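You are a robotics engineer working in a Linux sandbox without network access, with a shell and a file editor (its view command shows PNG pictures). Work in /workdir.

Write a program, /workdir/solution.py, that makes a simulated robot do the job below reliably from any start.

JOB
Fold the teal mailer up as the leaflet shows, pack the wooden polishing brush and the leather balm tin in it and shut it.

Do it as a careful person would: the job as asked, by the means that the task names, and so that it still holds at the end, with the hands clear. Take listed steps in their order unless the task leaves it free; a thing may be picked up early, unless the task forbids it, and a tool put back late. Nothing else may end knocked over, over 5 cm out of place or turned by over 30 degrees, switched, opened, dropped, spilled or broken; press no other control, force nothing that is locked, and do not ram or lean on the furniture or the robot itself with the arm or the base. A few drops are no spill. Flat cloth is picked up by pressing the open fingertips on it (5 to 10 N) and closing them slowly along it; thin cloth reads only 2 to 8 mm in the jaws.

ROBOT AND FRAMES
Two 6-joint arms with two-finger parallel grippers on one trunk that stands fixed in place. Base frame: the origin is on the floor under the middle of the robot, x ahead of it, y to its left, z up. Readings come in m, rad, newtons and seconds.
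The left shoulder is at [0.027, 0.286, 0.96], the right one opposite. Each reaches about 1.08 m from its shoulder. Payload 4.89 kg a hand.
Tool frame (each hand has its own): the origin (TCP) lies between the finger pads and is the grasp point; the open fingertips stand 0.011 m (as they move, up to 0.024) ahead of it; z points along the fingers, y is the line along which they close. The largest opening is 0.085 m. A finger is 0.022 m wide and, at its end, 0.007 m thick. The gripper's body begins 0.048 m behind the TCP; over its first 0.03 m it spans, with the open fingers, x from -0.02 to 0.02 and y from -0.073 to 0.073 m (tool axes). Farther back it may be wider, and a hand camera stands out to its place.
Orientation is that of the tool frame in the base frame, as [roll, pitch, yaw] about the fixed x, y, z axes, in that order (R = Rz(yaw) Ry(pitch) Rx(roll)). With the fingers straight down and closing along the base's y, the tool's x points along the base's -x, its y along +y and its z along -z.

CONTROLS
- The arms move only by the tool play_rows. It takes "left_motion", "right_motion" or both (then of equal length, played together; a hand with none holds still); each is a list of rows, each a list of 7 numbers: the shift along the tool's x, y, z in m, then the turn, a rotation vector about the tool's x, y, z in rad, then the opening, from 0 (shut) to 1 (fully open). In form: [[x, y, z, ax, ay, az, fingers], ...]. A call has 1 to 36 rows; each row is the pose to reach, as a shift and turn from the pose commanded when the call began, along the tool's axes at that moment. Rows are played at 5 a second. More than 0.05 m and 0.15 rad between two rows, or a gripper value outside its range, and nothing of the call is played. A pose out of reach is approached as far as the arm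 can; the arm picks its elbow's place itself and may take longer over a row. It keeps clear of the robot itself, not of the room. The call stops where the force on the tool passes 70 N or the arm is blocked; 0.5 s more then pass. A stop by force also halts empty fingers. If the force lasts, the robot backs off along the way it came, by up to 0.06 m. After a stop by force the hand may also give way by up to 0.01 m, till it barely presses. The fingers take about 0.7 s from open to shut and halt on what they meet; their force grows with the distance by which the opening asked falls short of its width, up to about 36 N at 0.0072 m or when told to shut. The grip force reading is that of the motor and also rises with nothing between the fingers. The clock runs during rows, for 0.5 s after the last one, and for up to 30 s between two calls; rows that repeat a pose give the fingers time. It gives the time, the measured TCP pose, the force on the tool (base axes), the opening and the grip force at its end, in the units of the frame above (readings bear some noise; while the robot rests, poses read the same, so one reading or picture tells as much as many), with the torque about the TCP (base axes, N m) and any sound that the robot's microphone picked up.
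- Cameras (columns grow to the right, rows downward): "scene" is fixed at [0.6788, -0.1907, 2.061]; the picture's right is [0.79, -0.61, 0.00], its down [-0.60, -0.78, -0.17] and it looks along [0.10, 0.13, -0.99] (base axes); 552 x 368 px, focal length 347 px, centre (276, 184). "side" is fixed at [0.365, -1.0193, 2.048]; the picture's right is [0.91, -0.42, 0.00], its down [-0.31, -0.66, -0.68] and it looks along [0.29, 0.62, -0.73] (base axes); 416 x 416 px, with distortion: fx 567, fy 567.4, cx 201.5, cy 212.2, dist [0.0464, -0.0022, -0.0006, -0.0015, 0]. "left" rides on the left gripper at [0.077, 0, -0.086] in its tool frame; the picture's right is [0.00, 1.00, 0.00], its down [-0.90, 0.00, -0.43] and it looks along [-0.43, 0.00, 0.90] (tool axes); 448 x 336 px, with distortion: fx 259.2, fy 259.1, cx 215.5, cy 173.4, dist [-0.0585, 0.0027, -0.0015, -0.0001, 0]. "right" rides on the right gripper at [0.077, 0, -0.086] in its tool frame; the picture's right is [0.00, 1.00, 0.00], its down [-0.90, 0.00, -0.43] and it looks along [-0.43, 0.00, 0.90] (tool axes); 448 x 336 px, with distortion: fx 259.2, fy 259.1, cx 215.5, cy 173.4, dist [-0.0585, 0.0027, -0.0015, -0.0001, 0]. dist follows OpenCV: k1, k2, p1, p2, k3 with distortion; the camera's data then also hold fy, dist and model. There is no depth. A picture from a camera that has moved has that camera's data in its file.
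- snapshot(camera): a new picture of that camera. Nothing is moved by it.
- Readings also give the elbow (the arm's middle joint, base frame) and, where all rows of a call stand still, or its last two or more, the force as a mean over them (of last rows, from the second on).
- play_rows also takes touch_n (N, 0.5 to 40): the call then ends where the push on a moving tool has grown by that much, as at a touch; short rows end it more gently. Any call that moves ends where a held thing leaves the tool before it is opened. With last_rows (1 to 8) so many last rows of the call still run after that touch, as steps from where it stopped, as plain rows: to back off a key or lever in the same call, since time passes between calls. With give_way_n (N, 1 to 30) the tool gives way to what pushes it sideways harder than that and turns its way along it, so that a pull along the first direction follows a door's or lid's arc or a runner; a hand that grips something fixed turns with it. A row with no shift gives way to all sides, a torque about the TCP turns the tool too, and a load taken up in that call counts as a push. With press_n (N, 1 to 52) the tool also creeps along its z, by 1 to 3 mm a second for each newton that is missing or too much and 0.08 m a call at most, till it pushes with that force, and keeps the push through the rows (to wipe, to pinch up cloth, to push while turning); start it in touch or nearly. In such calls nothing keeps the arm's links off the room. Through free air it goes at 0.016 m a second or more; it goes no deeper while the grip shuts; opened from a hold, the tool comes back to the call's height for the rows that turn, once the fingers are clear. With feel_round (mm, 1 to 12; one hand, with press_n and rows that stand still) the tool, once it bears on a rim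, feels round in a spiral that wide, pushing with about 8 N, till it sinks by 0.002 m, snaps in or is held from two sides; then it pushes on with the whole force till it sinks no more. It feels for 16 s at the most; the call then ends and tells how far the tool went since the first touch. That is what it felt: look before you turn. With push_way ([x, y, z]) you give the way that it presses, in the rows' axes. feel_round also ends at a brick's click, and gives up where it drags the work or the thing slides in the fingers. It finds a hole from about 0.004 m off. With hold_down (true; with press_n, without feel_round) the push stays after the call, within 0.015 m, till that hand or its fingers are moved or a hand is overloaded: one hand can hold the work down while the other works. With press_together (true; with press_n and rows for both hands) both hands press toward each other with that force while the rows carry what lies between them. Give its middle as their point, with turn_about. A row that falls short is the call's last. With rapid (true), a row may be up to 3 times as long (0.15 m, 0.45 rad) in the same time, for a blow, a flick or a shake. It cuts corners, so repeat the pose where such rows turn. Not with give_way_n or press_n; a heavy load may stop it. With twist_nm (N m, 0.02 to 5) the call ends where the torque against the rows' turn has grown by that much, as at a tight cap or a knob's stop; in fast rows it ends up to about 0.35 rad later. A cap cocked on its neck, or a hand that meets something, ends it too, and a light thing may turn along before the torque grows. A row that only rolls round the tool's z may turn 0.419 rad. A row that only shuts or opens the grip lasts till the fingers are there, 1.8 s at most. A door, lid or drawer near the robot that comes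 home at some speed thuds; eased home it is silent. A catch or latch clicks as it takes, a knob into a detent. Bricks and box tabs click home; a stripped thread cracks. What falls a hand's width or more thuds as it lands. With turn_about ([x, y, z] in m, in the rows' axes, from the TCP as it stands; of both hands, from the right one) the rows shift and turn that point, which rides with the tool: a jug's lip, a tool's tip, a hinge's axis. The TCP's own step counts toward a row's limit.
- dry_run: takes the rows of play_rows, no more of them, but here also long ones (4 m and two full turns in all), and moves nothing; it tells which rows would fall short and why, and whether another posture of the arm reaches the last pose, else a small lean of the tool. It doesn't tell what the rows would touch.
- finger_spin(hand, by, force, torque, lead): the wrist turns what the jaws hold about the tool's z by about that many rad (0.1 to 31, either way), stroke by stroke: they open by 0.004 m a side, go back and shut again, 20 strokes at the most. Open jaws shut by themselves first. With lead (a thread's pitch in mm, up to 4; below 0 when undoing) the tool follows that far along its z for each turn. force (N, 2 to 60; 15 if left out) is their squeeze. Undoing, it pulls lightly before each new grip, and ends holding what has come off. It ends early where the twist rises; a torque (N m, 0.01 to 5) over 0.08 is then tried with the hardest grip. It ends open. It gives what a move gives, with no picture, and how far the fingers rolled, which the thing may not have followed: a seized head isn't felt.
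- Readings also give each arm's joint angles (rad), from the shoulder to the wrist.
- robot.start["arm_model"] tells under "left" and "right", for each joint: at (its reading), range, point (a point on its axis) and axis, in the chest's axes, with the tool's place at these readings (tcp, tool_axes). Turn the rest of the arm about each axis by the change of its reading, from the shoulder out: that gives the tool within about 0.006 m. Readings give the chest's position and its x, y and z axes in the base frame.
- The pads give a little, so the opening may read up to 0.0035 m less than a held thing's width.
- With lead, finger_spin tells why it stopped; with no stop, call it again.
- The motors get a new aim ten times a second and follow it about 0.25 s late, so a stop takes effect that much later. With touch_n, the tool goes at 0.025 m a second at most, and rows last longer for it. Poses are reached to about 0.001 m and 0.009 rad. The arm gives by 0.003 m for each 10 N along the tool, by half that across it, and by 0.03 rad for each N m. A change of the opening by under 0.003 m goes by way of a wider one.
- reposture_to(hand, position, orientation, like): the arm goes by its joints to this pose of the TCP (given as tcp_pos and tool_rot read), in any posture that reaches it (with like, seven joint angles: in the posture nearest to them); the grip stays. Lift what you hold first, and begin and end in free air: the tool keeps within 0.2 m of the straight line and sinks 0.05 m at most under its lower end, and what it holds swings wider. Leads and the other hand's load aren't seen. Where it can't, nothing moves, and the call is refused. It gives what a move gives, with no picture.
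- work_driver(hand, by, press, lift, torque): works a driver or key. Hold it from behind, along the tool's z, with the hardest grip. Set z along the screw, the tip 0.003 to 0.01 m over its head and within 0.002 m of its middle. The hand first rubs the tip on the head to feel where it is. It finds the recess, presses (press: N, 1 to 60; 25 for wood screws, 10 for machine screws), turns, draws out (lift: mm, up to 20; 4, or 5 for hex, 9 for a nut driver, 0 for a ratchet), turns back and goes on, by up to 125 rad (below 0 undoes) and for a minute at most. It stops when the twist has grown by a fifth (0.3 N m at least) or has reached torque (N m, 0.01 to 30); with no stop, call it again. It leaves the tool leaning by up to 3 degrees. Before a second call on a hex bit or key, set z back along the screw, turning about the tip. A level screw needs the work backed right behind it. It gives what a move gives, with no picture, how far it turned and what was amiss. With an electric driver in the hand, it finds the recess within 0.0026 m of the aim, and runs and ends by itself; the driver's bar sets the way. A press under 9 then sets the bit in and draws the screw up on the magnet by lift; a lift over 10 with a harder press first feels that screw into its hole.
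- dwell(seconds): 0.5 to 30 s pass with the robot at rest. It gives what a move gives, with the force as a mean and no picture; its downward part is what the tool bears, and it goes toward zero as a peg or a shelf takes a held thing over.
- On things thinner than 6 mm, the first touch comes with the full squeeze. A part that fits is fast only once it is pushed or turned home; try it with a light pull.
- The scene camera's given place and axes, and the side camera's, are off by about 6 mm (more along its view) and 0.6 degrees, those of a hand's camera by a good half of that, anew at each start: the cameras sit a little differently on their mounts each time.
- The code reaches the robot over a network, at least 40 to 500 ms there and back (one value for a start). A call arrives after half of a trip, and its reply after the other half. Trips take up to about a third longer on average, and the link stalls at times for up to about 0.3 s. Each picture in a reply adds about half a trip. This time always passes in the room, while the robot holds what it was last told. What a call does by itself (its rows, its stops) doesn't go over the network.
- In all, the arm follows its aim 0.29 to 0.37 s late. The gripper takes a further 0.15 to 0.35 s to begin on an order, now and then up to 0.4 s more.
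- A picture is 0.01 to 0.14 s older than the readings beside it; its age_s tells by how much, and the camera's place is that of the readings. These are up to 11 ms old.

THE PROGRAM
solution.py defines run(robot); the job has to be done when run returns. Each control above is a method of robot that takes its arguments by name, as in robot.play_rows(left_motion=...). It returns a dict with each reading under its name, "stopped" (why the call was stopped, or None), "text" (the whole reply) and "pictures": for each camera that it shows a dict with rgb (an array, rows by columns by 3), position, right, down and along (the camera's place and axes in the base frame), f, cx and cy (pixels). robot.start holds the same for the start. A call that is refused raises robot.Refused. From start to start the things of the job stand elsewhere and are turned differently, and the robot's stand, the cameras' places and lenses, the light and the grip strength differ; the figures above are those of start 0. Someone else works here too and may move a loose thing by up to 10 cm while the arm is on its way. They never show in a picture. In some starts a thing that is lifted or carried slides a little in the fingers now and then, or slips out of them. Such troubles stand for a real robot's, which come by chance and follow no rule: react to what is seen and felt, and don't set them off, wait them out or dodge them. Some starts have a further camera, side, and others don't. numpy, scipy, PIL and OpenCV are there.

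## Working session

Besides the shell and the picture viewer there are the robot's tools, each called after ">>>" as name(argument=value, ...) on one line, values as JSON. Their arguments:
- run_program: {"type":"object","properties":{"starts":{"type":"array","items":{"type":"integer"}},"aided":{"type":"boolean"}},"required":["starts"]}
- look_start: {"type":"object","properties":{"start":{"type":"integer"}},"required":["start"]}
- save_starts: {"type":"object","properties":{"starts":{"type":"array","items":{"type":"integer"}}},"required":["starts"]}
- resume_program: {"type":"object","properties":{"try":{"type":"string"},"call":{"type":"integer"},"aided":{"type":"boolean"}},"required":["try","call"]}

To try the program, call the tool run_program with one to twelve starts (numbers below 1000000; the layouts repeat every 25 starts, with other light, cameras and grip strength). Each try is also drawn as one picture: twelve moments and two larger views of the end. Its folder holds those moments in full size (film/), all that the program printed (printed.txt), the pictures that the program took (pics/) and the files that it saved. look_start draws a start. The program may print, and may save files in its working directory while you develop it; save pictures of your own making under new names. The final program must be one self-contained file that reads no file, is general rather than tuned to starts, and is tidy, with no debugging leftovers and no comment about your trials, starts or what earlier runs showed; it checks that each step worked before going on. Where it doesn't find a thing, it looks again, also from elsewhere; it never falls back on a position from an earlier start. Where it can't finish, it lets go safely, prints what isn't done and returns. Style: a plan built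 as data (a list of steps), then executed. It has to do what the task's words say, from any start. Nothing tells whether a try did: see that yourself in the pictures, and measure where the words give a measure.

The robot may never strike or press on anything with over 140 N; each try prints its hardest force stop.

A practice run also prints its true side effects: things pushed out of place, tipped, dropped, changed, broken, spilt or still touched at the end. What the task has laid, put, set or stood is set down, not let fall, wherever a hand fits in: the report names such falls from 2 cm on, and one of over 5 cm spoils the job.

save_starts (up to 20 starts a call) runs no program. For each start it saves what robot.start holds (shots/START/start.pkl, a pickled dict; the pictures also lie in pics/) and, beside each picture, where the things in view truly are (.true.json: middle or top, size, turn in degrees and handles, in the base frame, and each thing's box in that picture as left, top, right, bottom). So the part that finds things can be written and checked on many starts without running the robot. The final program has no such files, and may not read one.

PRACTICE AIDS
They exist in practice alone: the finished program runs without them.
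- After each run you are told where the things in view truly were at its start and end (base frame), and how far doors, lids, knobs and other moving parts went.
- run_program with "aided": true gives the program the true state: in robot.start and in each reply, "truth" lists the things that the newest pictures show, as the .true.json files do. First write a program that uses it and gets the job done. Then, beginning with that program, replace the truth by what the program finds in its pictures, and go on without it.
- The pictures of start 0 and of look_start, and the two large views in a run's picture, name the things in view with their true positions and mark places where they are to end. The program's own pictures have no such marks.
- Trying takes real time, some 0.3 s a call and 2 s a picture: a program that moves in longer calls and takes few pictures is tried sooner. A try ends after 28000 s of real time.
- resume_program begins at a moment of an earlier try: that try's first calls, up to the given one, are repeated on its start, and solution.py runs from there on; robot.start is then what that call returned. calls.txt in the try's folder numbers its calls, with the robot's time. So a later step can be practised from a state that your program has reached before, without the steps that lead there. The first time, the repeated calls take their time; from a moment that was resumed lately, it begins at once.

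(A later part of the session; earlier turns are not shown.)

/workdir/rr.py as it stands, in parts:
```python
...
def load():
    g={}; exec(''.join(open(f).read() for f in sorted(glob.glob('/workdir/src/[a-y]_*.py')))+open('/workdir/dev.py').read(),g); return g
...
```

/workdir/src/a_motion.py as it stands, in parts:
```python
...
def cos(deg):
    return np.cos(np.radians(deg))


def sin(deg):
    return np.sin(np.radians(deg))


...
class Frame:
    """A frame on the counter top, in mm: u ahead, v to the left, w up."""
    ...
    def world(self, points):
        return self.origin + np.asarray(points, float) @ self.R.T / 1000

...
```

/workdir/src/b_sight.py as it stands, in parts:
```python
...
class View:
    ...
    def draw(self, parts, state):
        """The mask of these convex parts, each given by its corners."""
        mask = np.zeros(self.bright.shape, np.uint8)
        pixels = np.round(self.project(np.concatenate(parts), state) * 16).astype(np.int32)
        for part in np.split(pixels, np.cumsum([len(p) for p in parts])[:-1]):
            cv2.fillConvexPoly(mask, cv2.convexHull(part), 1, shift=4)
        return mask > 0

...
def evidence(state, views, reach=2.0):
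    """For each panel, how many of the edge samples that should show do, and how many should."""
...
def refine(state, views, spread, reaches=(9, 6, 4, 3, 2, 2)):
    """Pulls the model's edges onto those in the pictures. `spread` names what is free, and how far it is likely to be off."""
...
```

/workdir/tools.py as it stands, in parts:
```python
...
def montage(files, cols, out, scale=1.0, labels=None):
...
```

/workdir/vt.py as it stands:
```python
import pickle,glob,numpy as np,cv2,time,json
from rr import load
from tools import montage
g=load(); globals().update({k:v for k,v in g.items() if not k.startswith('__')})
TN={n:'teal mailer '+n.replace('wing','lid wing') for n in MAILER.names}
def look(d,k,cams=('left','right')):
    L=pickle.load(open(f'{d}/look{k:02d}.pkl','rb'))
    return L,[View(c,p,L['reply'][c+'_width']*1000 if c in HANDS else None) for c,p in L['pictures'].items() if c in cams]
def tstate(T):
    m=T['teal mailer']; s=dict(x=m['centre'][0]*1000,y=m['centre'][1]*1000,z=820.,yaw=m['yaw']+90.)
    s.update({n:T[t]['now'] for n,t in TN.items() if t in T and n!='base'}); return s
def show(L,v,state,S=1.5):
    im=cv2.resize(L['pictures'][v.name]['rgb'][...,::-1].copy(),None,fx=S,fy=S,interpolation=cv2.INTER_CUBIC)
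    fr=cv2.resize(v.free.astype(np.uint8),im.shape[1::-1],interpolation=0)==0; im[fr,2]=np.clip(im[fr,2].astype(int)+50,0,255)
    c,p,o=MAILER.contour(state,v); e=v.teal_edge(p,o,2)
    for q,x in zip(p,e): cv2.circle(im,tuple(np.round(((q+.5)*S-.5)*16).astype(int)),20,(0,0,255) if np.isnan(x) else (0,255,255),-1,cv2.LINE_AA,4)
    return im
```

```bash
cd /workdir && cat src/d_lid.py src/e_pack.py dev.py e5.py mk.sh
```

```text
BACK_TILT = 86.0     # how the back wall stands once the side walls have caught its ears, degrees
HINGE = np.array([HALF_DEPTH, CARD / 2]) + swing(BACK_TILT, HEIGHT)   # the lid's crease (u, w)


def push_back(job, hand, depth):
    """Pushes the mailer by the foot of its front wall with two fingertips, which also sets it square."""
    goal = job.station(depth, job.box)

    def at(frame, u, w):
        return frame.pose((-HALF_DEPTH - CARD / 2 - u, 0, w), 180, (-25, 0), 80, (-PAD, 0))
    job.hands.one(hand, [at(job.box, 25, 130), at(job.box, 25, 22)])
    job.hands.one(hand, [at(job.box, 0, 22), at(goal, 0, 22), at(goal, 0, 22)], step=10)
    job.box = goal
    job.hands.one(hand, [at(goal, 25, 26), at(goal, 30, 130)])


def hold_by_floor(job, hand, approach):
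    return hold(job, hand, approach, (-3, 20, CARD), 180, (-15, 8), high=130)


def hold_by_rim(job, hand, approach):
    return hold(job, hand, approach, (-10, HALF_WIDTH + 4, HEIGHT - 2), 90, (0, 25), high=60, newtons=16)


def fold_wing(job, hand):
    """Swings a wing round to the lid and holds it there, pushing low so that the lid stays up."""
    def at(angle, radius=33, height=30):
        early = ramp(angle, 120, 15)
        out, inward = swing(angle, radius, 1.5 + 11 * abs(cos(angle)) * early + 6.5 * sin(angle))
        u, w = HINGE + swing(BACK_TILT, height, -inward)
        return job.box.pose((u, WING_CREASE + out, w), 180, (15 * early - 30 * (1 - early), 38 + 10 * early), 0,
                            (-PAD * (1 - early) * ramp(angle, 90, 150), 0), SIDE[hand])
    leave = hold_by_floor(job, OTHER[hand], [at(60, 120, 90), at(20, 115, 70), at(-15, 85, 40)])
    job.hands.one(hand, [at(-22, 60), at(-25)] + [at(a) for a in (10, 35, 60, 80)])
    job.log('80')
    job.hands.one(hand, [at(a) for a in (100, 120, 140, 155, 168, 174)])
    job.log('wing')
    job.hands.wait(SETTING - 2)
    job.log('set')
    job.hands.one(hand, [at(a) for a in (150, 125, 100)] + [at(80, 45), at(65, 75, 45), at(60, 110, 80)])
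    job.hands.one(OTHER[hand], leave)
    job.log('rel')


def fold_tuck_flap(job, hand):
    """Takes the tuck flap between the jaws and turns it forward about its crease."""
    def at(angle, radius, gap):
        u, w = HINGE + swing(BACK_TILT - 3, LID) + swing(BACK_TILT - 3 + angle, radius)
        return job.box.pose((u, 25, w), 90, (93 - BACK_TILT - angle, 0), gap, side=SIDE[hand])
    leave = hold_by_rim(job, OTHER[hand], [at(45, 130, 60), at(15, FLAP + 40, 60)])
    job.hands.one(hand, [at(10, FLAP + 15, 60), at(6, 18, 60), at(6, 18, 0)])
    job.log('on flap')
    job.hands.one(hand, [at(a, 18, 0) for a in range(12, 93, 8)])
    job.log('flap')
    job.hands.one(hand, [at(a, 18, 0) for a in range(84, 43, -8)] + [at(44, 18, 30), at(44, FLAP + 40, 30)])
    job.hands.one(OTHER[hand], leave)
    job.log('rel')


def shut_lid(job, hand):
    """Brings the lid down pinched between two fingertips, one on it and one on the tuck flap, which so stays turned in."""
    def spots(lid, flap, on_lid=52, on_flap=37):
        hinge = np.array([HALF_DEPTH, CARD / 2]) + swing(90 - (90 - BACK_TILT) * ramp(lid, 70, 90), HEIGHT)
        return (hinge + swing(180 - lid, LID - on_lid, CARD / 2),
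                hinge + swing(180 - lid, LID) + swing(180 - lid + flap, on_flap, CARD / 2))

    def at(spot, finger, gap, lean):
        return job.box.pose((spot[0], -10, spot[1]), 90, (lean, 0), gap, (0, finger * gap / 2), SIDE[hand])

    def on_flap(lid, flap, radius, gap, lean):
        slope = max(0, lid - flap - lean)
        return lifted(at(spots(lid, flap, on_flap=radius)[1], -1, gap, lean), FINGER * sin(slope))

    def pinch(lid, flap, radius=37):
        rear, front = spots(lid, flap, on_flap=radius)
        du, dw = rear - front
        return at(rear, 1, np.hypot(du, dw), -np.degrees(np.arctan2(dw, du)))

    def on_lid(lid, gap, lean):
        return at(spots(lid, 90)[0], 1, gap, lean)
    first = on_flap(95, 45, 36, 80, 0)
    leave = hold_by_rim(job, OTHER[hand], [lifted(first, 70), lifted(first, 20)])
    job.log('above')
    job.hands.one(hand, [first, on_flap(88, 53, 38, 80, 0), on_flap(80, 63, 39, 80, 3), on_flap(73, 75, 40, 78, 7), on_flap(66, 88, 40, 74, 11),
                         pinch(60, 97, 40)])
    job.log('down')
    job.hands.one(hand, [pinch(54, 106, 40), pinch(48, 115, 39), pinch(43, 123, 38), pinch(38, 127)])
    job.log('pinched')
    job.hands.one(hand, [pinch(33, 128), pinch(28, 127, 35), pinch(23, 123, 31)])
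    job.log('in')
    job.hands.one(hand, [pinch(18, 118, 26), pinch(13, 108, 20)])
    job.log('deep')
    job.hands.one(hand, [on_lid(10, 62, 0), on_lid(5, 70, 8), on_lid(0, 70, 12), on_lid(-5, 70, 12)])
    job.log('shut')
    job.hands.wait(3)
    job.hands.move(**{hand: [on_lid(0, 70, 12), lifted(on_lid(0, 70, 12), 80)], OTHER[hand]: leave})
    job.log('rel')


class Item:
    """A thing to pack: its size (mm), how it is held and where it goes in the mailer."""

    def __init__(self, name, hand, length, width, height, place, camera, lean):
        self.name, self.hand, self.length, self.width, self.height = name, hand, length, width, height
        self.place, self.camera, self.lean = place, camera, lean

    def grip(self, frame, gap, back=0.0):
        """The hand's pose on the item that lies in `frame`, raised by `back`: straight up at first, then along the fingers."""
        ahead = (self.length - self.width) * 0.08 - max(0, back - 36) * np.tan(np.radians(self.lean))
        return frame.pose((ahead, 0, self.height - 14 + back), 180, (-self.lean, 0), gap)

    def packed(self, box):
        return Frame(*box.world((*self.place, CARD)), box.yaw + self.camera - 180)


BRUSH = Item("wooden polishing brush", "right", 110, 32, 29, (4, 24), 232, 15)
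TIN = Item("leather balm tin", "left", 54, 54, 24, (23, -37), 144, 20)


def shut(pose):
    return pose[0], pose[1], 0.0


def pick(job, item, frame):
    wide = item.width + 26
    job.hands.one(item.hand, [item.grip(frame, wide, 70), item.grip(frame, wide, 25)])
    job.hands.one(item.hand, [(*item.grip(frame, item.width)[:2], wide)], step=12)
    job.hands.one(item.hand, [shut(item.grip(frame, item.width))] * 2)
    job.log('gripped')
    job.hands.one(item.hand, [shut(lifted(item.grip(frame, item.width), 15))])


def put(job, item):
    hands, hand, goal = job.hands, item.hand, item.packed(job.box)

    def carried(u, v, w):
        return shut(item.grip(Frame(*job.box.world((u, SIDE[hand] * v, w)), goal.yaw), item.width))
    hands.one(hand, [carried(0, 215, 15), carried(-35, 185, HEIGHT + 20), carried(-35, 60, HEIGHT + 20),
                     *(shut(item.grip(goal, item.width, back)) for back in (HEIGHT + 15, 36, 10))], step=25)
    job.log('over')
    hands.feel(hand, shut(item.grip(goal, item.width, -5)), step=2)
    job.log('down')
    p, R, _ = hands.aim[hand]
    hands.one(hand, [(p, R, item.width + 7)] * 2)
    job.log('open')
    hands.one(hand, [item.grip(goal, item.width + 7, 30), item.grip(goal, item.width + 7, 100),
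                     job.box.pose((-80, 220, 150), 180, (-15, 0), item.width + 7, side=SIDE[hand])])
    job.log('out')
SH={'front wall':'F','back wall':'B','lid':'Lid','tuck flap':'T','left front ear':'lfe','right front ear':'rfe','left back ear':'lbe','right back ear':'rbe','left outer wall':'lo','right outer wall':'ro','left wall top':'lt','right wall top':'rt','left inner wall':'li','right inner wall':'ri','left lid wing':'lw','right lid wing':'rw'}
def truth(r): return {t['name']:t for t in r.get('truth',[])}
import builtins
def dprint(*a):
    with open('log.txt','a') as f: builtins.print(*a,file=f)
class DevJob:
    def __init__(s,robot):
        s.robot=robot; s.hands=Hands(robot); s.T={}; s.rep=type(robot).__name__=='Rep'; s.pic=False
        if 'left_tcp_pos' in robot.start: s.true_box()
    def true_box(s):
        m=truth(s.hands.reply).get('teal mailer') or truth(s.robot.snapshot(camera='scene'))['teal mailer']; s.box=Frame(*m['centre'][:2],0.82,m['yaw']+90)
    def log(s,tag):
        r=s.hands.reply; T=truth(r)
        if not s.rep and tag.endswith('!'):
            for c in ('scene','side'):
                try: T.update(truth(s.robot.snapshot(camera=c)))
                except s.robot.Refused: pass
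        m=T.get('teal mailer'); s.T=T
        b=(s.box.local(m['centre']).round().astype(int).tolist(),round(m['yaw']+90-s.box.yaw),m['tilt']) if m else None
        (print if s.rep else dprint)(f"{tag} t={r.get('t',0):.0f}",b,' '.join(f"{k}={T['teal mailer '+n]['now']:.0f}" for n,k in SH.items() if 'teal mailer '+n in T and abs(T['teal mailer '+n]['now'])>1.5),'L',s.hands.force('left').round().astype(int).tolist(),'R',s.hands.force('right').round().astype(int).tolist(),*[h[0]+str(d.round().astype(int).tolist()) for h in HANDS for d in [(s.hands.measured(h)[0]-s.hands.aim[h][0])*1000] if abs(d).max()>1.5],f"w {s.hands.width('left'):.0f} {s.hands.width('right'):.0f}",(r['stopped'] or '')[:60],*[l[:110] for l in r['text'].split('\n') if l and not l.startswith(('stops so far','t:','left_','right_','chest','left joints','right joints','stopped'))])
        if s.rep:
            print(s.robot.report())
            if s.pic: s.robot.keep(tag)
    def item(s,it):
        m=truth(s.hands.reply).get(it.name) or truth(s.robot.snapshot(camera='scene'))[it.name]
        (print if s.rep else dprint)('  ',it.name,s.box.local(m['centre']).round(),m['yaw']+90-s.box.yaw,m.get('tilt'))
        return Frame(*m['centre'][:2],.82,(m['yaw']+180)%180-90 if it is BRUSH else 0)
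import pickle,json
class AJob(DevJob):
    n=0
    def station(s,depth,beside=None): return Frame(.592+depth/1000,-.035 if beside is None else beside.origin[1],.82,0)
    def view(s,place,camera,lean):
        f=Frame(*s.box.origin,0)
        s.hands.move(**{h:[f.pose(place,camera,lean,JAWS,side=SIDE[h])] for h in HANDS})
    def shots(s,tag,cams=('left','right','scene')):
        T={}; P={}
        for c in cams:
            r=s.robot.snapshot(camera=c); T.update(truth(r)); P.update(r['pictures'])
        s.hands.reply=dict(s.hands.reply,truth=list(T.values())); s.n+=1
        if not s.rep: pickle.dump(dict(tag=tag,pictures=P,truth=T,reply={k:v for k,v in r.items() if k not in('pictures','truth')}),open(f'look{s.n:02d}.pkl','wb'))
        s.log('== '+tag); s.true_box()
    def glance(s): s.shots('glance',HANDS)
    def look(s,tag): s.view((-110,120,280),140,(-23,19)); s.shots(tag)
def pack(j,it):
    f=j.item(it); j.hands.one(it.hand,[it.grip(f,JAWS,150)]); j.shots('item',(it.hand,)); f=j.item(it)
    j.hands.one(it.hand,[it.grip(f,JAWS,70)]); j.shots('item',(it.hand,)); f=j.item(it)
    pick(j,it,f); put(j,it)
PLAN=[(square_up,66),(raise_back_wall,),(raise_front_wall,),(fold_ears,'right'),(fold_ears,'left'),(draw_forward,'right',32),(crease_side,'left'),(first_side,'left'),(second_side,'right'),
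      (push_back,'right',78),(fold_wing,'left'),(fold_wing,'right'),(fold_tuck_flap,'right'),(pack,BRUSH),(pack,TIN),(shut_lid,'right')]
def run(robot):
    j=AJob(robot); H=j.hands
    j.view((0,120,230),90,(0,10)); j.shots('cal',HANDS)
    j.view((-10,140,230),220,(0,0)); j.shots('cal',HANDS)
    j.look('flat')
    H.one('left',[j.box.pose((0,30,40),180),j.box.pose((0,30,10),180),j.box.pose((0,30,-2),180)]); H.wait(.5)
    print('touch',(H.measured('left')[0][2]-.82)*1000-tip_reach(0),H.force('left'))
    H.one('left',[j.box.pose((0,60,100),180)])
    for f,*a in PLAN:
        f(j,*a); j.look(f.__name__)
#!/bin/bash
# usage: mk.sh exp.py  -> solution.py for an aided experiment
cat src/[a-y]_*.py dev.py "$1" > solution.py; python3 -m py_compile solution.py
```

```bash
cd /workdir && sed -i "s|L\['reply'\]\[c+'_width'\]\*1000 if c in HANDS|(0 if L['tag']=='glance' else 85) if c in HANDS|" vt.py && cat tools.py rr.py && time python3 t16.py
```

```text
import cv2, numpy as np, glob, sys
def montage(files, cols, out, scale=1.0, labels=None):
    ims=[cv2.imread(f) if isinstance(f,str) else f for f in files]
    ims=[cv2.resize(i,None,fx=scale,fy=scale,interpolation=cv2.INTER_CUBIC if scale>1 else cv2.INTER_AREA) for i in ims]
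    h=max(i.shape[0] for i in ims); w=max(i.shape[1] for i in ims)
    rows=(len(ims)+cols-1)//cols
    M=np.zeros((rows*h,cols*w,3),np.uint8)
    for k,i in enumerate(ims):
        r,c=divmod(k,cols); M[r*h:r*h+i.shape[0],c*w:c*w+i.shape[1]]=i
        if labels: cv2.putText(M,str(labels[k]),(c*w+3,r*h+14),0,0.5,(0,255,255),1)
    cv2.imwrite(out,M)
import json
def loadpic(f):
    c=json.load(open(f.replace('.png','.json'))); c['bgr']=cv2.imread(f); c['rgb']=c['bgr'][...,::-1]; return c
def project(c,P):
    P=np.asarray(P,float)-np.array(c['position'])
    z=P@np.array(c['along']); x=P@np.array(c['right'])/z; y=P@np.array(c['down'])/z
    if 'dist' in c:
        k1,k2,p1,p2,k3=c['dist']; r2=x*x+y*y; s=1+k1*r2+k2*r2**2+k3*r2**3
        x,y=x*s+2*p1*x*y+p2*(r2+2*x*x), y*s+p1*(r2+2*y*y)+2*p2*x*y
    return np.stack([c['cx']+c['f']*x,c['cy']+c.get('fy',c['f'])*y],-1)
import glob,pickle,copy,numpy as np,mujoco
from rep import Rep
def load():
    g={}; exec(''.join(open(f).read() for f in sorted(glob.glob('/workdir/src/[a-y]_*.py')))+open('/workdir/dev.py').read(),g); return g
def save(r,name):
    d={k:copy.deepcopy(getattr(r,k)) for k in ('mx','set','cmd','lag','g','gt','lock','q')}; d.update(qpos=r.d.qpos.copy(),eq=r.d.eq_active.copy(),t=r.d.time); pickle.dump(d,open(f'/workdir/v/{name}.pk','wb'))
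def restore(name,**kw):
    r=Rep(**kw); d=pickle.load(open(f'/workdir/v/{name}.pk','rb')); r.d.qpos[:]=d.pop('qpos'); r.d.eq_active[:]=d.pop('eq'); r.d.time=d.pop('t'); r.d.qvel[:]=0
    for k,v in d.items(): setattr(r,k,v)
    am=r.start['arm_model']; r.start=r.dwell(.2); r.start['arm_model']=am; r.report(); return r
def job(r,g,pic=True):
    j=g['DevJob'](r); j.pic=pic
    for h in ('left','right'): j.hands.aim[h]=(*r.cmd[h],r.gt[h]*85)
    return j
def boxed(x=.624,y=-.04,yaw=0,**kw):
    r=Rep(box=(x,y,yaw),**kw)
    for n,(q,mx) in {'front wall':(89.5,136),'back wall':(88,136),'ear':(90,157),'outer':(90,96),'top':(90,94),'inner':(90,110)}.items():
        for i,k in enumerate(r.names):
            if n in k: r.d.qpos[r.qa[i]]=np.radians(q); r.mx[i]=np.radians(mx); r.set[i]=.58*np.radians(mx)
    r.d.eq_active[:]=1; r.lock={'left':True,'right':True}
    am=r.start['arm_model']; r.start=r.dwell(.5); r.start['arm_model']=am; r.report(); return r
_start1 [np.float64(-0.4), np.float64(0.4), np.float64(-0.7)] z -0.4 [1187. 1250.] [-3.12 -1.76  2.73  0.02  0.08 -0.06] [-0.04 -0.54 -5.17  0.26 -0.02 -0.24] 1.0
start12 [np.float64(-0.3), np.float64(-0.3), np.float64(-0.3)] z -0.0 [1185. 1273.] [-1.54  1.62  1.    0.34 -0.12 -0.17] [ 0.43  3.72 -0.62  0.08  0.06 -0.18] 0.9
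start16 [np.float64(-0.2), np.float64(-0.5), np.float64(0.1)] z 0.1 [1169. 1251.] [ 0.32 -1.06  2.12  0.4   0.02 -0.07] [ 3.33 -2.4   3.75  0.12 -0.3   0.35] 1.0
_start2 [np.float64(-0.1), np.float64(0.3), np.float64(0.3)] z 0.3 [1200. 1270.] [-1.09 -0.27 -1.83  0.38  0.22 -0.12] [ 1.69  1.78  6.16  0.42 -0.   -0.09] 0.7
start20 [np.float64(0.4), np.float64(0.2), np.float64(0.3)] z 0.5 [1141. 1220.] [-1.32 -1.95 -3.25 -0.22 -0.04  0.22] [ 0.22  3.59  6.92  0.24  0.23 -0.2 ] 0.8
start23 [np.float64(-1.0), np.float64(0.0), np.float64(0.3)] z -0.4 [1149. 1213.] [-0.09  1.84  7.61  0.21 -0.16 -0.04] [-1.47 -1.65  3.55  0.17  0.26 -0.45] 1.0
_start5 [np.float64(-0.0), np.float64(-0.2), np.float64(-0.6)] z 0.9 [1170. 1266.] [ 2.15  0.39  3.29  0.02 -0.23 -0.26] [ 2.39  0.11  2.02  0.02  0.02 -0.05] 0.7
_start8 [np.float64(-0.6), np.float64(0.3), np.float64(-0.1)] z -0.2 [1179. 1252.] [-1.55 -4.95  8.43 -0.05  0.16 -0.45] [ 1.25 -1.1   2.47  0.18 -0.    0.43] 0.9
('front wall', (-1.0, 0.0)) 959 -0.2 0.09 | ('lid', (0.0, 1.0)) 53 1.3 0.17 | ('tuck flap', (0.0, 1.0)) 166 -0.1 0.0 | ('tuck flap', (1.0, 0.0)) 585 -0.2 0.0 | ('front ear', (0.0, 1.0)) 305 0.0 0.0 | ('front ear', (-0.88, 0.48)) 185 -0.2 0.01 | ('front ear', (-1.0, 0.07)) 317 0.5 0.0 | ('back ear', (0.0, 1.0)) 391 0.2 0.0 | ('back ear', (0.88, 0.48)) 248 -0.4 0.0 | ('back ear', (1.0, 0.07)) 418 0.0 0.02 | ('wing', (-0.94, 0.33)) 174 0.0 0.37 | ('wing', (-0.74, 0.67)) 250 -0.8 0.0 | ('wing', (-0.55, 0.83)) 163 -1.4 0.0 | ('wing', (-0.43, 0.9)) 146 -0.6 0.0 | ('wing', (0.0, 1.0)) 424 -0.3 0.0 | ('wing', (0.95, 0.31)) 570 0.4 0.01 | ('outer wall', (-1.0, 0.0)) 65 0.5 0.09 | ('outer wall', (0.0, 1.0)) 121 0.7 0.59 | ('outer wall', (1.0, 0.0)) 86 -0.0 0.07 | ('inner wall', (-1.0, 0.05)) 467 0.5 0.01 | ('inner wall', (1.0, 0.05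)) 530 -0.0 0.0 | ('inner wall', (0.0, 1.0)) 952 0.5 0.0 | ('back wall', (0.0, 1.0)) 31 3.1 0.71 | ('lid', (1.0, 0.0)) 50 0.7 0.18 | ('lid', (0.0, -1.0)) 55 1.5 0.24 | ('tuck flap', (0.0, -1.0)) 165 -0.1 0.0 | 
real	0m12.492s
user	0m12.208s
sys	0m0.224s
```

View /workdir/v/a.png

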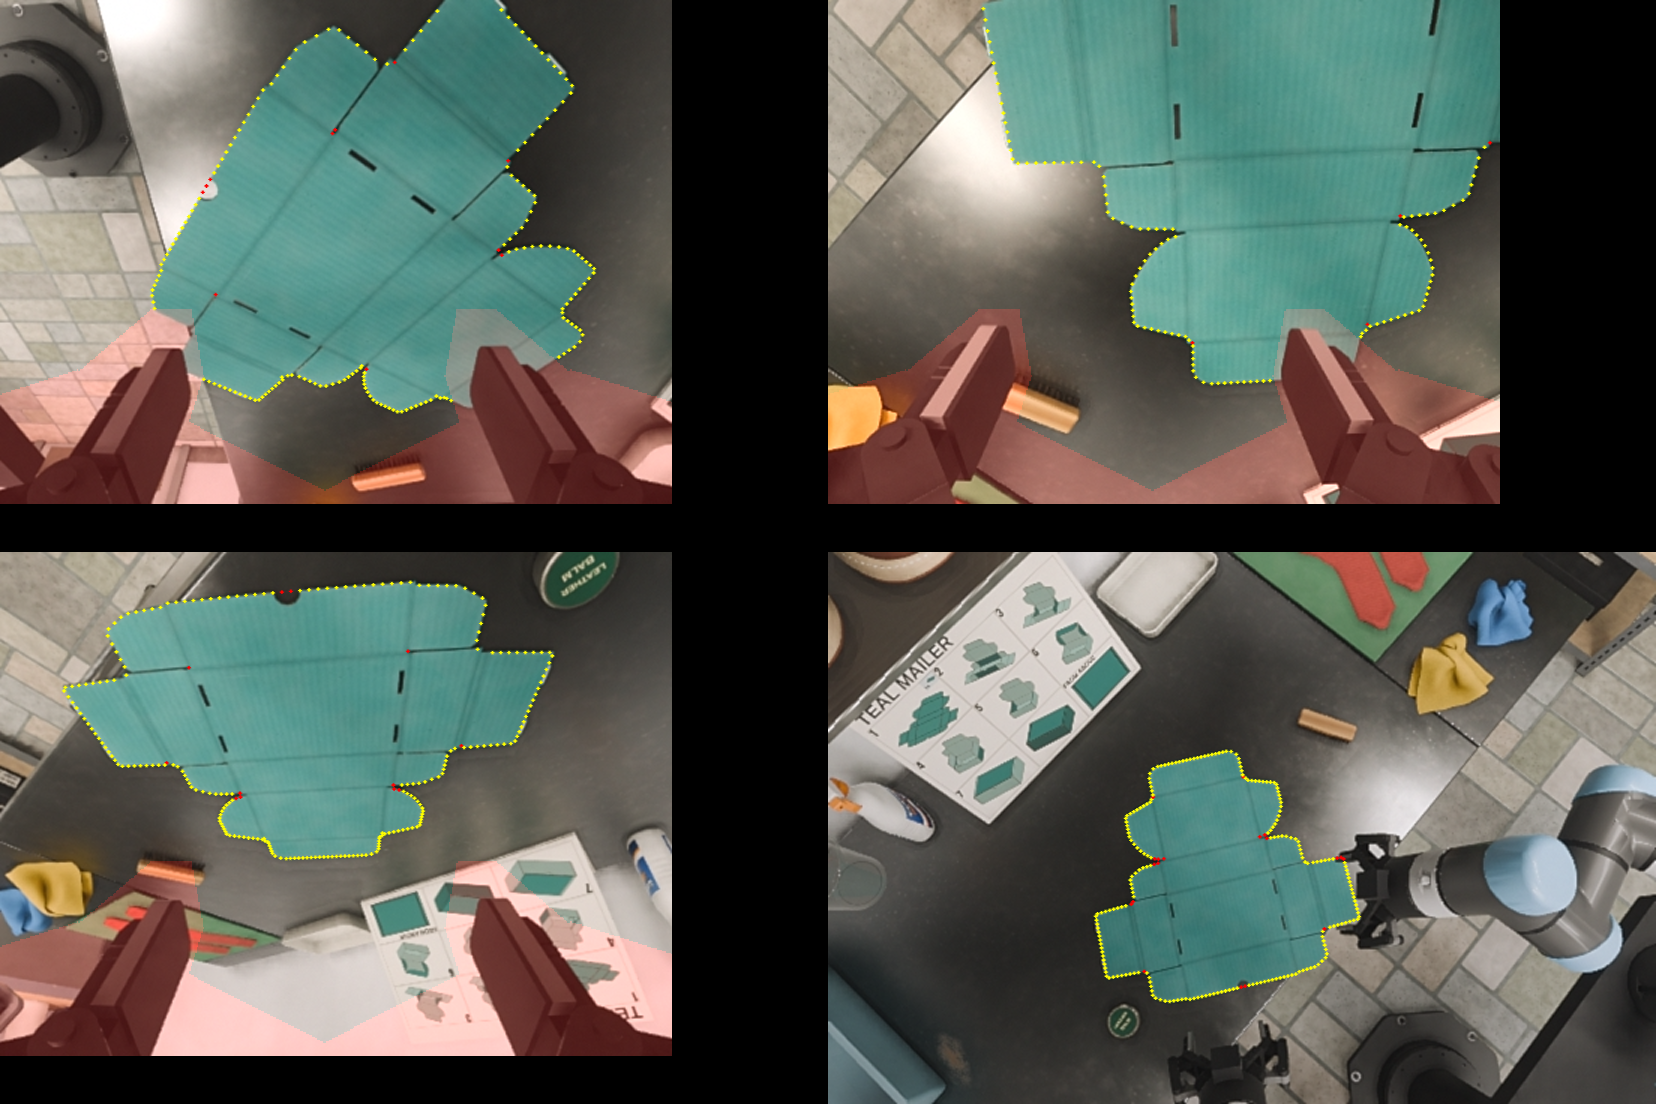

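```bash
cd /workdir && grep '^==' runs/030_start1/log.txt | sed 's/ L \[.*//' | cut -c1-200; echo; grep '^==' runs/030_start8/log.txt | sed 's/ L \[.*//' | cut -c1-200 | tail -14; python3 -c "
import pickle
L=pickle.load(open('runs/030_start1/look17.pkl','rb'))
for k,v in L['truth'].items(): print(k,v) if 'mailer' in k and ('left' not in k and 'right' not in k) or 'brush' in k or 'tin' in k else print(k,end='; ')
"
```

```text
== cal t=3 ([0, 0, 1], 0, 0) 
== cal t=8 ([0, 0, 1], 0, 0) 
== flat t=13 ([0, 0, 1], 0, 0) 
== glance t=22 ([0, 0, 1], 0, 0) 
== square_up t=35 ([3, -1, 2], 1, 0) 
== raise_back_wall t=77 ([2, -8, 1], -7, 0) lw=7
== raise_front_wall t=103 ([0, 0, 1], 0, 0) F=80 lw=7
== fold_ears t=128 ([0, 0, 1], 0, 0) F=74 rfe=82 rbe=78 lw=7
== fold_ears t=153 ([0, 0, 1], 0, 0) F=74 lfe=80 rfe=82 lbe=79 rbe=78 lw=7
== draw_forward t=166 ([0, 1, 1], 0, 0) F=74 lfe=80 rfe=82 lbe=79 rbe=78 lw=7
== crease_side t=187 ([2, -1, 1], -2, 0) F=72 lfe=80 rfe=82 lbe=79 rbe=78 lo=52 lt=22 li=12 lw=7
== first_side t=237 ([7, -3, 1], 3, 0) F=91 lfe=90 rfe=80 lbe=90 rbe=76 lo=90 lt=94 li=85 lw=6
== second_side t=266 ([8, 3, 2], 0, 0) lfe=90 rfe=90 lo=90 ro=90 lt=93 rt=95 li=86 ri=86 lw=6
== push_back t=276 ([2, 0, 2], 0, 0) lfe=90 rfe=90 lo=90 ro=90 lt=93 rt=95 li=86 ri=86 lw=6
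== fold_wing t=303 ([1, 1, 1], 0, 0) lfe=90 rfe=90 lo=90 ro=90 lt=93 rt=93 li=87 ri=86 lw=102
== fold_wing t=332 ([-1, 1, 1], 0, 0) lfe=90 rfe=90 lo=90 ro=90 lt=92 rt=93 li=87 ri=87 lw=101 rw=102
== fold_tuck_flap t=354 ([2, -1, 1], 1, 0) T=44 lfe=90 rfe=90 lo=90 ro=90 lt=92 rt=93 li=88 ri=87 lw=101 rw=102
== item t=358 ([0, 0, 1], 0, 0) T=44 lfe=90 rbe=90 lo=90 ro=90 lt=92 rt=93 li=88 ri=87 lw=101 rw=102
== item t=360 ([0, 0, 1], 0, 0) T=44 lfe=90 rbe=90 lo=90 ro=90 lt=92 rt=93 ri=87 lw=101 rw=102
== pack t=383 ([0, 0, 1], 0, 0) T=44 lfe=90 rfe=90 lo=90 ro=90 lt=92 rt=93 li=88 ri=87 lw=101 rw=102
== item t=387 ([0, 0, 1], 0, 0) F=88 T=44 rfe=90 lbe=90 rbe=90 ro=90 lt=92 rt=93 ri=87 lw=101 rw=102
== item t=388 ([0, 0, 1], 0, 0) F=88 T=44 rfe=90 lbe=90 ro=90 lt=92 rt=93 ri=87 lw=101 rw=102
== pack t=411 ([0, 0, 1], 0, 0) T=44 lfe=90 rfe=90 lo=90 ro=90 lt=92 rt=93 li=88 ri=87 lw=101 rw=102
== shut_lid t=436 ([0, -1, 1], 0, 0) F=88 Lid=91 lfe=90 rfe=90 lo=90 ro=90 lt=92 rt=92 li=88 ri=88 lw=101 rw=101

== crease_side t=174 ([1, -5, 1], -1, 0) F=73 lfe=79 rfe=82 lbe=78 rbe=78 lo=52 lt=20 li=15 lw=7
== first_side t=213 ([6, -4, 1], -1, 0) F=80 lfe=80 rfe=78 lbe=79 rbe=75 lo=52 lt=53 li=54 lw=7
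== second_side t=319 ([4, -3, 1], 5, 0) F=80 lfe=80 rfe=82 lo=46 lt=53 rt=51 li=54 ri=56 lw=7
== push_back t=328 ([5, 1, 1], 0, 0) F=80 lfe=79 rfe=82 lo=46 ro=50 lt=53 rt=50 li=54 ri=56 lw=7
== fold_wing t=351 ([-2, 0, 1], 2, 0) F=80 lfe=80 rfe=82 lo=52 lt=53 rt=45 li=54 ri=56 lw=58
== fold_wing t=378 ([-3, 1, 1], -2, 0) F=80 lfe=78 rfe=82 lo=46 ro=48 lt=48 rt=51 li=54 ri=56 lw=58 rw=46
== fold_tuck_flap t=398 ([2, -1, 1], 1, 0) F=80 T=44 lfe=79 rfe=82 ro=47 lt=55 rt=51 li=54 ri=56 lw=58 rw=46
== item t=402 ([0, 0, 1], 0, 0) F=80 T=44 lfe=79 lo=42 lt=55 rt=51 li=54 ri=56 lw=58 rw=46
== item t=404 ([0, 0, 1], 0, 0) T=44 lfe=79 rbe=78 ro=47 lt=55 rt=51 li=54 ri=56 lw=58 rw=46
== pack t=426 ([0, 0, 1], 0, 0) F=80 T=44 lfe=79 rfe=82 lo=42 lt=55 rt=51 li=54 ri=56 lw=58 rw=46
== item t=429 ([0, 0, 1], 0, 0) T=44 lfe=79 rfe=82 lbe=77 lo=42 lt=55 rt=51 li=54 ri=56 lw=58 rw=46
== item t=430 ([0, 0, 1], 0, 0) T=44 lfe=79 rfe=82 lbe=77 lo=42 lt=55 rt=51 li=54 ri=56 lw=58 rw=46
== pack t=453 ([0, 0, 1], 0, 0) F=80 T=44 lfe=79 rfe=82 lo=42 lt=55 rt=51 li=54 ri=56 lw=58 rw=46
== shut_lid t=480 ([-135, 47, -725], -4, 119) 
teal mailer {'name': 'teal mailer', 'centre': [0.674, -0.043, 0.821], 'size': [0.206, 0.128, 0.003], 'yaw': -89.0, 'tilt': 0, 'foot_top_z': [0.82, 0.823]}
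wooden polishing brush {'name': 'wooden polishing brush', 'centre': [0.844, -0.354, 0.834], 'size': [0.032, 0.11, 0.029], 'yaw': -106.0, 'tilt': 0, 'foot_top_z': [0.82, 0.849]}
teal mailer inside {'name': 'teal mailer inside', 'top': [0.678, -0.043, 0.823], 'size': [0.162, 0.101], 'yaw': -89.0}
leather balm tin {'name': 'leather balm tin', 'centre': [0.8, 0.32, 0.832], 'size': [0.054, 0.054, 0.024], 'yaw': -95.0, 'tilt': 0, 'foot_top_z': [0.82, 0.843]}
teal mailer tuck flap {'name': 'teal mailer tuck flap', 'centre': [0.738, -0.043, 1.031], 'handles': [[0.726, -0.043, 1.046]], 'moves': 'turns', 'axis': [0.01, -1.0, 0.0], 'pivot': [0.755, -0.043, 1.008], 'now': 43.5, 'shut_open': [90.0, 0.0]}
teal mailer right lid wing; teal mailer left lid wing; teal mailer right wall top; teal mailer left wall top; teal mailer right front ear; teal mailer left front ear; teal mailer lid {'name': 'teal mailer lid', 'centre': [0.749, -0.043, 0.946], 'moves': 'turns', 'axis': [0.01, -1.0, 0.0], 'pivot': [0.743, -0.043, 0.884], 'now': -1.4, 'shut_open': [90.0, 0.0]}
teal mailer right outer wall; teal mailer right inner wall; teal mailer left outer wall; teal mailer left inner wall; 
```

```bash
cd /workdir && cat > t17.py <<'E'
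from vt import *
import sys
EXP={6:{'back wall':74,'left wing':7},7:{'front wall':79},8:{'front wall':74,'right front ear':81,'right back ear':78},9:{'left front ear':81,'left back ear':78},
 11:{'left outer wall':52,'left wall top':20,'left inner wall':13},
 12:{'front wall':89,'back wall':85,'left front ear':90,'left back ear':90,'left outer wall':90,'left wall top':93,'left inner wall':87},
 13:{'right front ear':90,'right back ear':90,'right outer wall':90,'right wall top':93,'right inner wall':87},15:{'left wing':101},16:{'right wing':101},17:{'tuck flap':44},24:{'back wall':90,'lid':91,'tuck flap':88}}
rng=np.random.default_rng(0)
ims={}
for d in sorted(glob.glob('runs/030_start*')):
    n=d.split('start')[1]; s=pickle.load(open(f'v/cal{n}.pk','rb')); out=[]; t0=time.time()
    for k in [4,5,6,7,8,9,10,11,12,13,14,15,16,17,20,23,24]:
        if n=='8' and k>11: break
        L,V=look(d,k); t=tstate(L['truth']); s={**s,**EXP.get(k,{})}
        for q,e in(('x',6),('y',6),('yaw',4)): s[q]=t[q]+rng.uniform(-e,e)
        sp=dict(x=30,y=30,yaw=15); sp.update({q:4 for q in MAILER.names if s.get(q,0)>10}); sp['lid']=3
        s=refine(s,V,sp); e=evidence(s,V).sum(1)
        bad={q:round(s[q]-t[q]) for q in sp if q in t and q in MAILER.names and abs(s[q]-t[q])>4}
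        out.append(f"{k}:{s['x']-t['x']:.0f},{s['y']-t['y']:.0f},{s['yaw']-t['yaw']:.0f} {e[0]/e[1]:.2f}/{e[1]:.0f}{bad or ''}")
        if n=='2': ims[k]=show(L,V[0],s,1.2)
    print(n,' | '.join(out),round(time.time()-t0,1))
montage([ims[k][:300] for k in (6,9,11,12,13,17,23,24)],2,'v/a.png')
E
python3 t17.py
```

```text
1 4:-1,0,-1 0.80/99 | 5:0,0,-0 0.93/409 | 6:0,0,0 0.92/399 | 7:-1,1,0 0.94/476 | 8:-0,1,0 0.85/472 | 9:-0,1,0 0.86/481 | 10:1,1,-0 0.88/485 | 11:0,0,0 0.86/490 | 12:-0,0,-0 0.88/438{'right back ear': 6} | 13:-0,-1,-0 0.90/374 | 14:1,1,-0 0.90/377 | 15:-0,-0,-0 0.92/385{'lid': 4} | 16:0,0,-0 0.93/388{'lid': 5} | 17:0,-1,-1 0.95/389 | 20:0,-1,-1 0.95/390 | 23:0,-1,-1 0.94/389 | 24:0,-0,-0 0.94/220 5.4
12 4:-1,-0,-0 0.81/104 | 5:-0,-1,0 0.94/405 | 6:0,-0,-0 0.93/401 | 7:-0,-0,-0 0.94/479 | 8:0,0,-0 0.88/462 | 9:0,0,-0 0.87/459 | 10:0,-1,-0 0.88/485 | 11:-0,-1,0 0.85/493 | 12:-0,-1,-0 0.91/432{'right back ear': 6} | 13:1,0,0 0.92/382 | 14:1,-0,-0 0.93/383 | 15:0,-1,-0 0.93/388{'lid': 4} | 16:0,-0,-0 0.92/391{'lid': 4} | 17:-0,-1,0 0.94/391{'lid': 4} | 20:-0,-1,0 0.94/394{'lid': 4} | 23:0,-1,0 0.94/393 | 24:1,-1,-0 0.95/273 5.4
16 4:-0,-1,-0 0.82/99 | 5:0,-0,1 0.94/407 | 6:1,0,-0 0.93/400 | 7:1,0,-0 0.95/479 | 8:0,-0,-0 0.94/475 | 9:1,0,-0 0.93/458 | 10:1,0,-0 0.91/478 | 11:0,0,0 0.87/508 | 12:0,-1,0 0.93/425 | 13:1,-1,1 0.95/376 | 14:1,-1,1 0.91/380 | 15:1,-1,0 0.91/382 | 16:1,-0,0 0.95/382 | 17:1,-0,0 0.94/391 | 20:1,1,0 0.93/389 | 23:1,0,0 0.94/388 | 24:1,0,-0 0.94/274 5.0
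2 4:0,-1,1 0.69/101 | 5:1,1,0 0.94/404 | 6:1,1,-0 0.92/404 | 7:0,1,-0 0.94/477 | 8:0,0,-0 0.89/456 | 9:0,1,-0 0.89/458 | 10:0,0,-0 0.88/481 | 11:1,0,-0 0.86/499 | 12:1,-0,0 0.92/432{'right back ear': 7} | 13:1,-0,-0 0.90/380 | 14:1,0,0 0.91/384 | 15:0,0,0 0.92/389 | 16:0,0,0 0.93/390 | 17:1,1,0 0.94/393 | 20:1,1,0 0.94/392 | 23:1,0,0 0.94/392 | 24:1,0,0 0.93/274 5.4
20 4:-0,1,0 0.75/99 | 5:0,-0,0 0.92/409 | 6:1,0,-0 0.91/406 | 7:0,0,-0 0.92/480 | 8:0,0,-0 0.84/479 | 9:-0,0,-0 0.87/470 | 10:0,0,-0 0.89/487 | 11:0,-0,0 0.86/500 | 12:1,-1,-0 0.90/430 | 13:0,-0,0 0.88/378 | 14:1,0,-0 0.87/380 | 15:-0,-0,-0 0.91/385{'lid': 4} | 16:0,0,-0 0.93/386{'lid': 5} | 17:1,-0,-1 0.93/392 | 20:1,-0,-1 0.94/391{'lid': 4} | 23:1,-0,-1 0.94/392 | 24:1,-1,-0 0.93/274 4.6
23 4:-1,-0,0 0.81/98 | 5:-1,1,-0 0.95/405 | 6:-1,-0,-1 0.93/401 | 7:-1,0,-0 0.93/477 | 8:-1,0,-0 0.87/455 | 9:-0,-0,-0 0.85/466 | 10:-1,-0,-0 0.88/473 | 11:-1,0,-0 0.78/514 | 12:-1,-0,0 0.92/438{'right back ear': 6} | 13:-0,0,-0 0.92/383 | 14:-0,-0,0 0.93/384 | 15:-0,-0,0 0.93/389{'lid': 4} | 16:-0,-0,0 0.94/391{'lid': 5} | 17:-0,0,0 0.94/392 | 20:-0,0,0 0.95/392 | 23:-0,0,0 0.94/392 | 24:-0,-0,0 0.94/272 4.7
5 4:-0,-0,-0 0.82/99 | 5:-0,1,-0 0.95/403 | 6:-0,0,-0 0.93/399 | 7:-1,0,0 0.95/476 | 8:-1,0,0 0.90/469 | 9:-1,-0,0 0.92/465 | 10:-0,-0,-0 0.90/483 | 11:0,0,0 0.85/496 | 12:-1,-1,0 0.92/433{'right back ear': 7} | 13:0,0,-0 0.92/385 | 14:0,-0,-0 0.92/383 | 15:0,-0,-0 0.92/388{'lid': 5} | 16:-0,0,0 0.92/392{'lid': 6} | 17:-0,-0,-1 0.94/391{'lid': 4} | 20:-0,-0,-1 0.94/391 | 23:-0,-0,-1 0.93/391 | 24:-0,-1,-0 0.93/274 4.3
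8 4:0,1,-0 0.67/92 | 5:1,-0,0 0.95/405 | 6:0,0,-0 0.92/396 | 7:-0,0,-0 0.95/470 | 8:-0,0,-0 0.85/471 | 9:0,0,-0 0.89/472 | 10:1,-0,-0 0.91/477 | 11:0,0,-0 0.88/505 2.4
```

View /workdir/v/a.png

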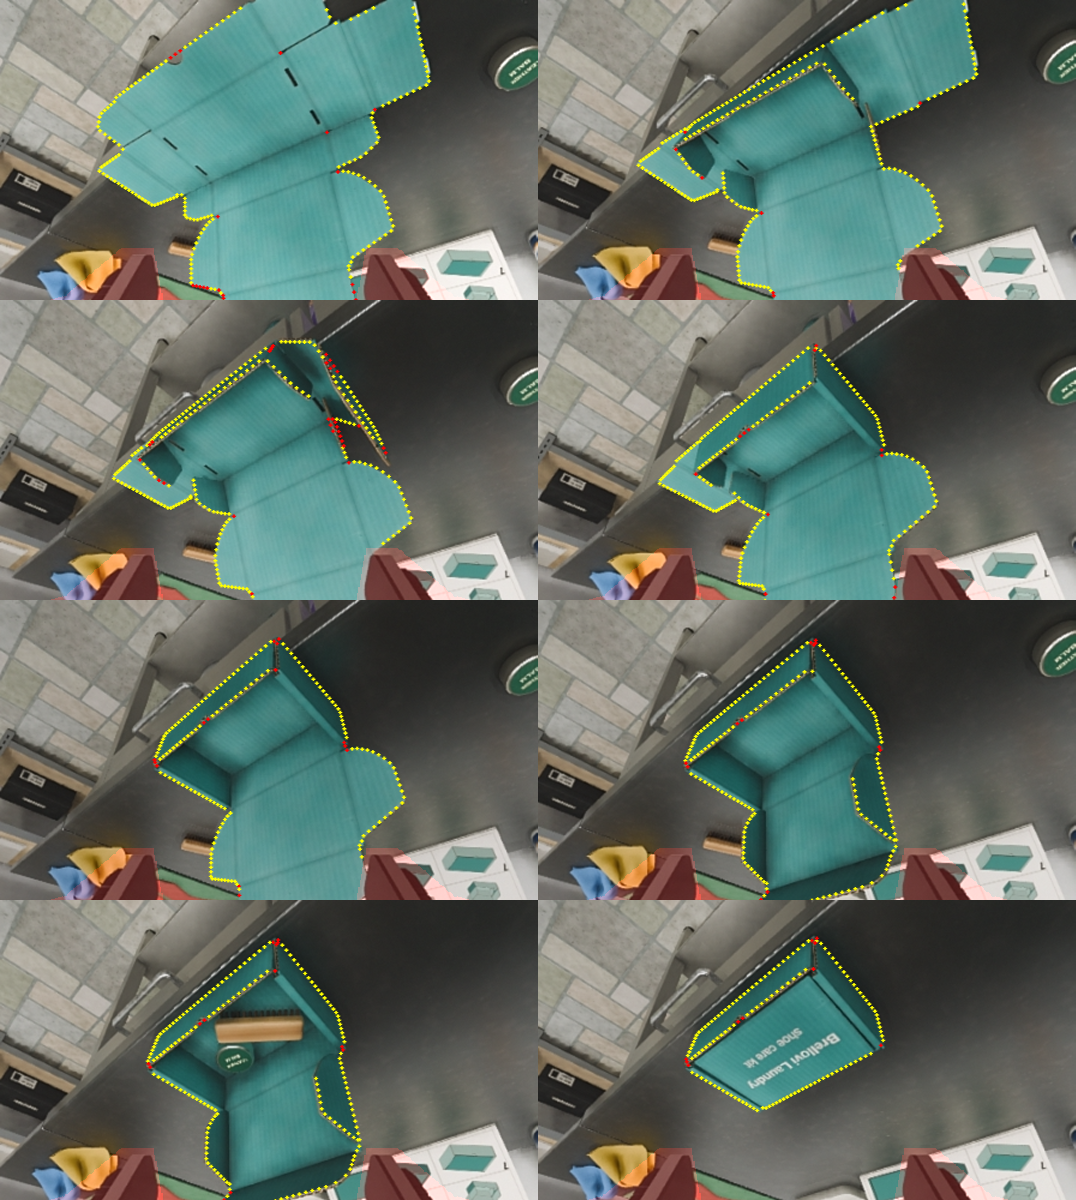

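```bash
cd /workdir && cat > t18.py <<'E'
from vt import *
ims=[]
for d,ks in (('runs/030_start2',(18,19,21,22)),('runs/030_start16',(18,19,21,22))):
    for k in ks:
        L,V=look(d,k); ims.append(L['pictures'][V[0].name]['rgb'][...,::-1].copy())
montage(ims,4,'v/a.png',0.8)
E
python3 t18.py
```

```text
(no output)
```

View /workdir/v/a.png

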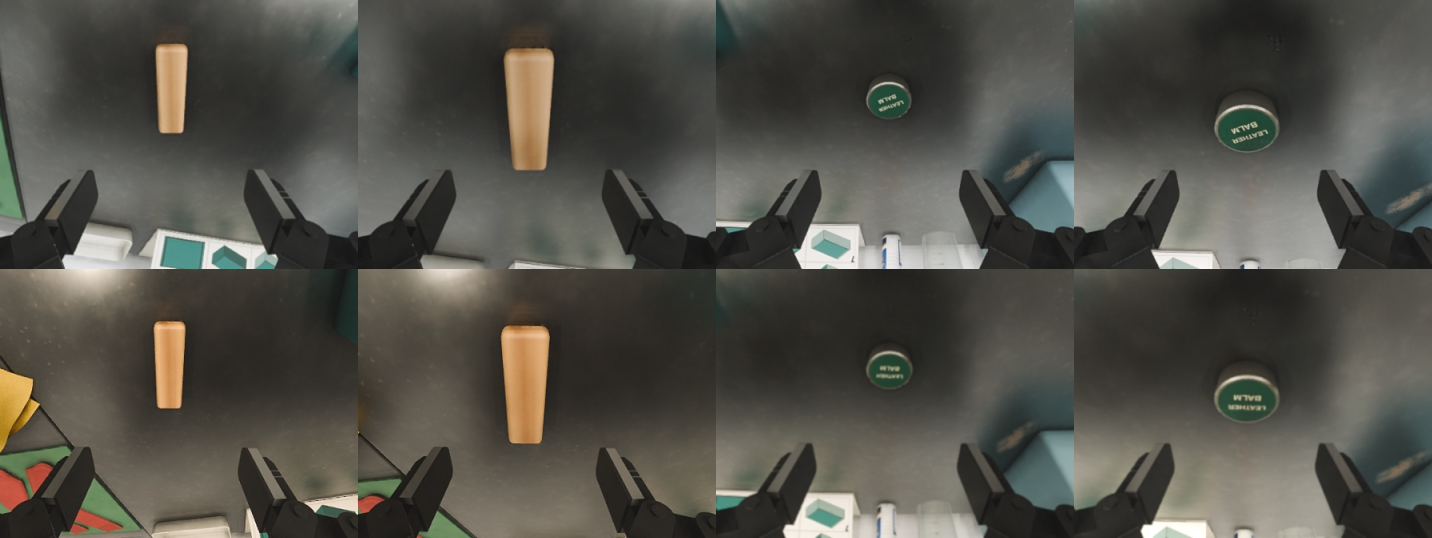

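```bash
cd /workdir && ls shots/3 shots/3/pics; cat > t19.py <<'E'
from vt import *
def disc(c,r,z): return np.array([[c[0]+r*cos(a),c[1]+r*sin(a),z] for a in range(0,360,15)])
def stats(v,T,s):
    o=[]
    if 'leather balm tin' in T:
        t=T['leather balm tin']; c=np.array(t['centre'])*1000; m=v.draw([disc(c,20,c[2]+11.5)],s)&v.free
        if m.sum()>20:
            m&=v.bright<=np.percentile(v.bright[m],55); o.append('tin %.2f %.2f %d'%(np.median(v.cool[m]),np.median(v.warm[m]),np.median(v.bright[m])))
    if 'wooden polishing brush' in T:
        t=T['wooden polishing brush']; f=Frame(*t['centre'],t['yaw']+90); m=v.draw([f.world([(a*45,b*10,14) for a in(1,-1) for b in (1,-1)])*1000],s)&v.free
        if m.sum()>20: o.append('wood %.2f %.2f %d'%(np.median(v.cool[m]),np.median(v.warm[m]),np.median(v.bright[m])))
    m=cv2.erode(((v.cool>.13)&(abs(v.warm)<.1)).astype(np.uint8),np.ones((7,7)))>0
    if m.sum()>2000: o.append('teal %.2f..%.2f'%tuple(np.percentile(v.warm[m],[3,97])))
    return ' '.join(o)
for d in sorted(glob.glob('runs/030_start*'))[:-1]:
    n=d.split('start')[1]; s=pickle.load(open(f'v/cal{n}.pk','rb'))
    for k,c in ((3,'scene'),(19,'right'),(22,'left'),(23,'left'),(23,'right')):
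        L,V=look(d,k,(c,)); print(n,k,c[0],stats(V[0],L['truth'],s),end=' | ')
    print()
E
python3 t19.py
```

```text
shots/3:
pics
start.pkl

shots/3/pics:
000_left.json
000_left.png
000_left.true.json
000_right.json
000_right.png
000_right.true.json
000_scene.json
000_scene.png
000_scene.true.json
000_side.json
000_side.png
000_side.true.json
1 3 s tin 0.18 0.10 82 wood -0.10 0.10 162 teal -0.04..-0.00 | 1 19 r wood -0.11 0.12 147 | 1 22 l tin 0.29 0.10 68 | 1 23 l tin 0.34 0.10 95 wood -0.12 0.15 154 teal -0.01..0.01 | 1 23 r tin 0.39 0.11 85 wood -0.12 0.17 142 teal -0.02..0.01 | 
12 3 s tin 0.23 0.14 76 wood -0.11 0.13 159 teal -0.00..0.03 | 12 19 r wood -0.11 0.13 168 teal -0.03..-0.00 | 12 22 l tin 0.25 0.10 68 | 12 23 l tin 0.33 0.11 83 wood -0.13 0.18 139 teal -0.01..0.01 | 12 23 r tin 0.37 0.11 78 wood -0.14 0.22 133 teal -0.01..0.02 | 
16 3 s tin 0.16 0.13 73 wood -0.11 0.14 146 teal -0.07..0.01 | 16 19 r wood -0.13 0.17 144 | 16 22 l tin 0.25 0.09 69 | 16 23 l tin 0.32 0.10 79 wood -0.13 0.19 132 teal -0.01..0.01 | 16 23 r tin 0.36 0.10 71 wood -0.15 0.25 120 teal -0.01..0.02 | 
2 3 s tin 0.17 0.10 89 wood -0.10 0.11 161 teal -0.05..0.00 | 2 19 r wood -0.12 0.14 143 | 2 22 l tin 0.28 0.10 69 | 2 23 l tin 0.36 0.11 80 wood -0.13 0.19 134 teal -0.01..0.01 | 2 23 r tin 0.38 0.10 80 wood -0.14 0.21 133 teal -0.04..0.01 | 
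20 3 s tin 0.13 0.10 98 wood -0.10 0.11 157 teal -0.04..-0.00 | 20 19 r wood -0.11 0.12 164 | 20 22 l tin 0.28 0.10 79 | 20 23 l tin 0.35 0.10 98 wood -0.11 0.15 162 teal -0.02..0.00 | 20 23 r tin 0.39 0.10 87 wood -0.12 0.18 144 teal -0.04..0.01 | 
23 3 s tin 0.18 0.12 74 wood -0.12 0.15 136 teal -0.06..0.00 | 23 19 r wood -0.12 0.16 131 | 23 22 l tin 0.25 0.10 70 | 23 23 l tin 0.35 0.11 70 wood -0.13 0.20 123 teal -0.01..0.01 | 23 23 r tin 0.38 0.10 63 wood -0.14 0.23 108 teal -0.04..0.01 | 
5 3 s tin 0.25 0.12 76 wood -0.13 0.17 135 teal -0.04..0.01 | 5 19 r wood -0.13 0.18 132 | 5 22 l tin 0.26 0.10 60 | 5 23 l tin 0.33 0.10 68 wood -0.14 0.21 120 teal -0.01..0.01 | 5 23 r tin 0.37 0.10 70 wood -0.14 0.22 122 teal -0.03..0.01 | 
```

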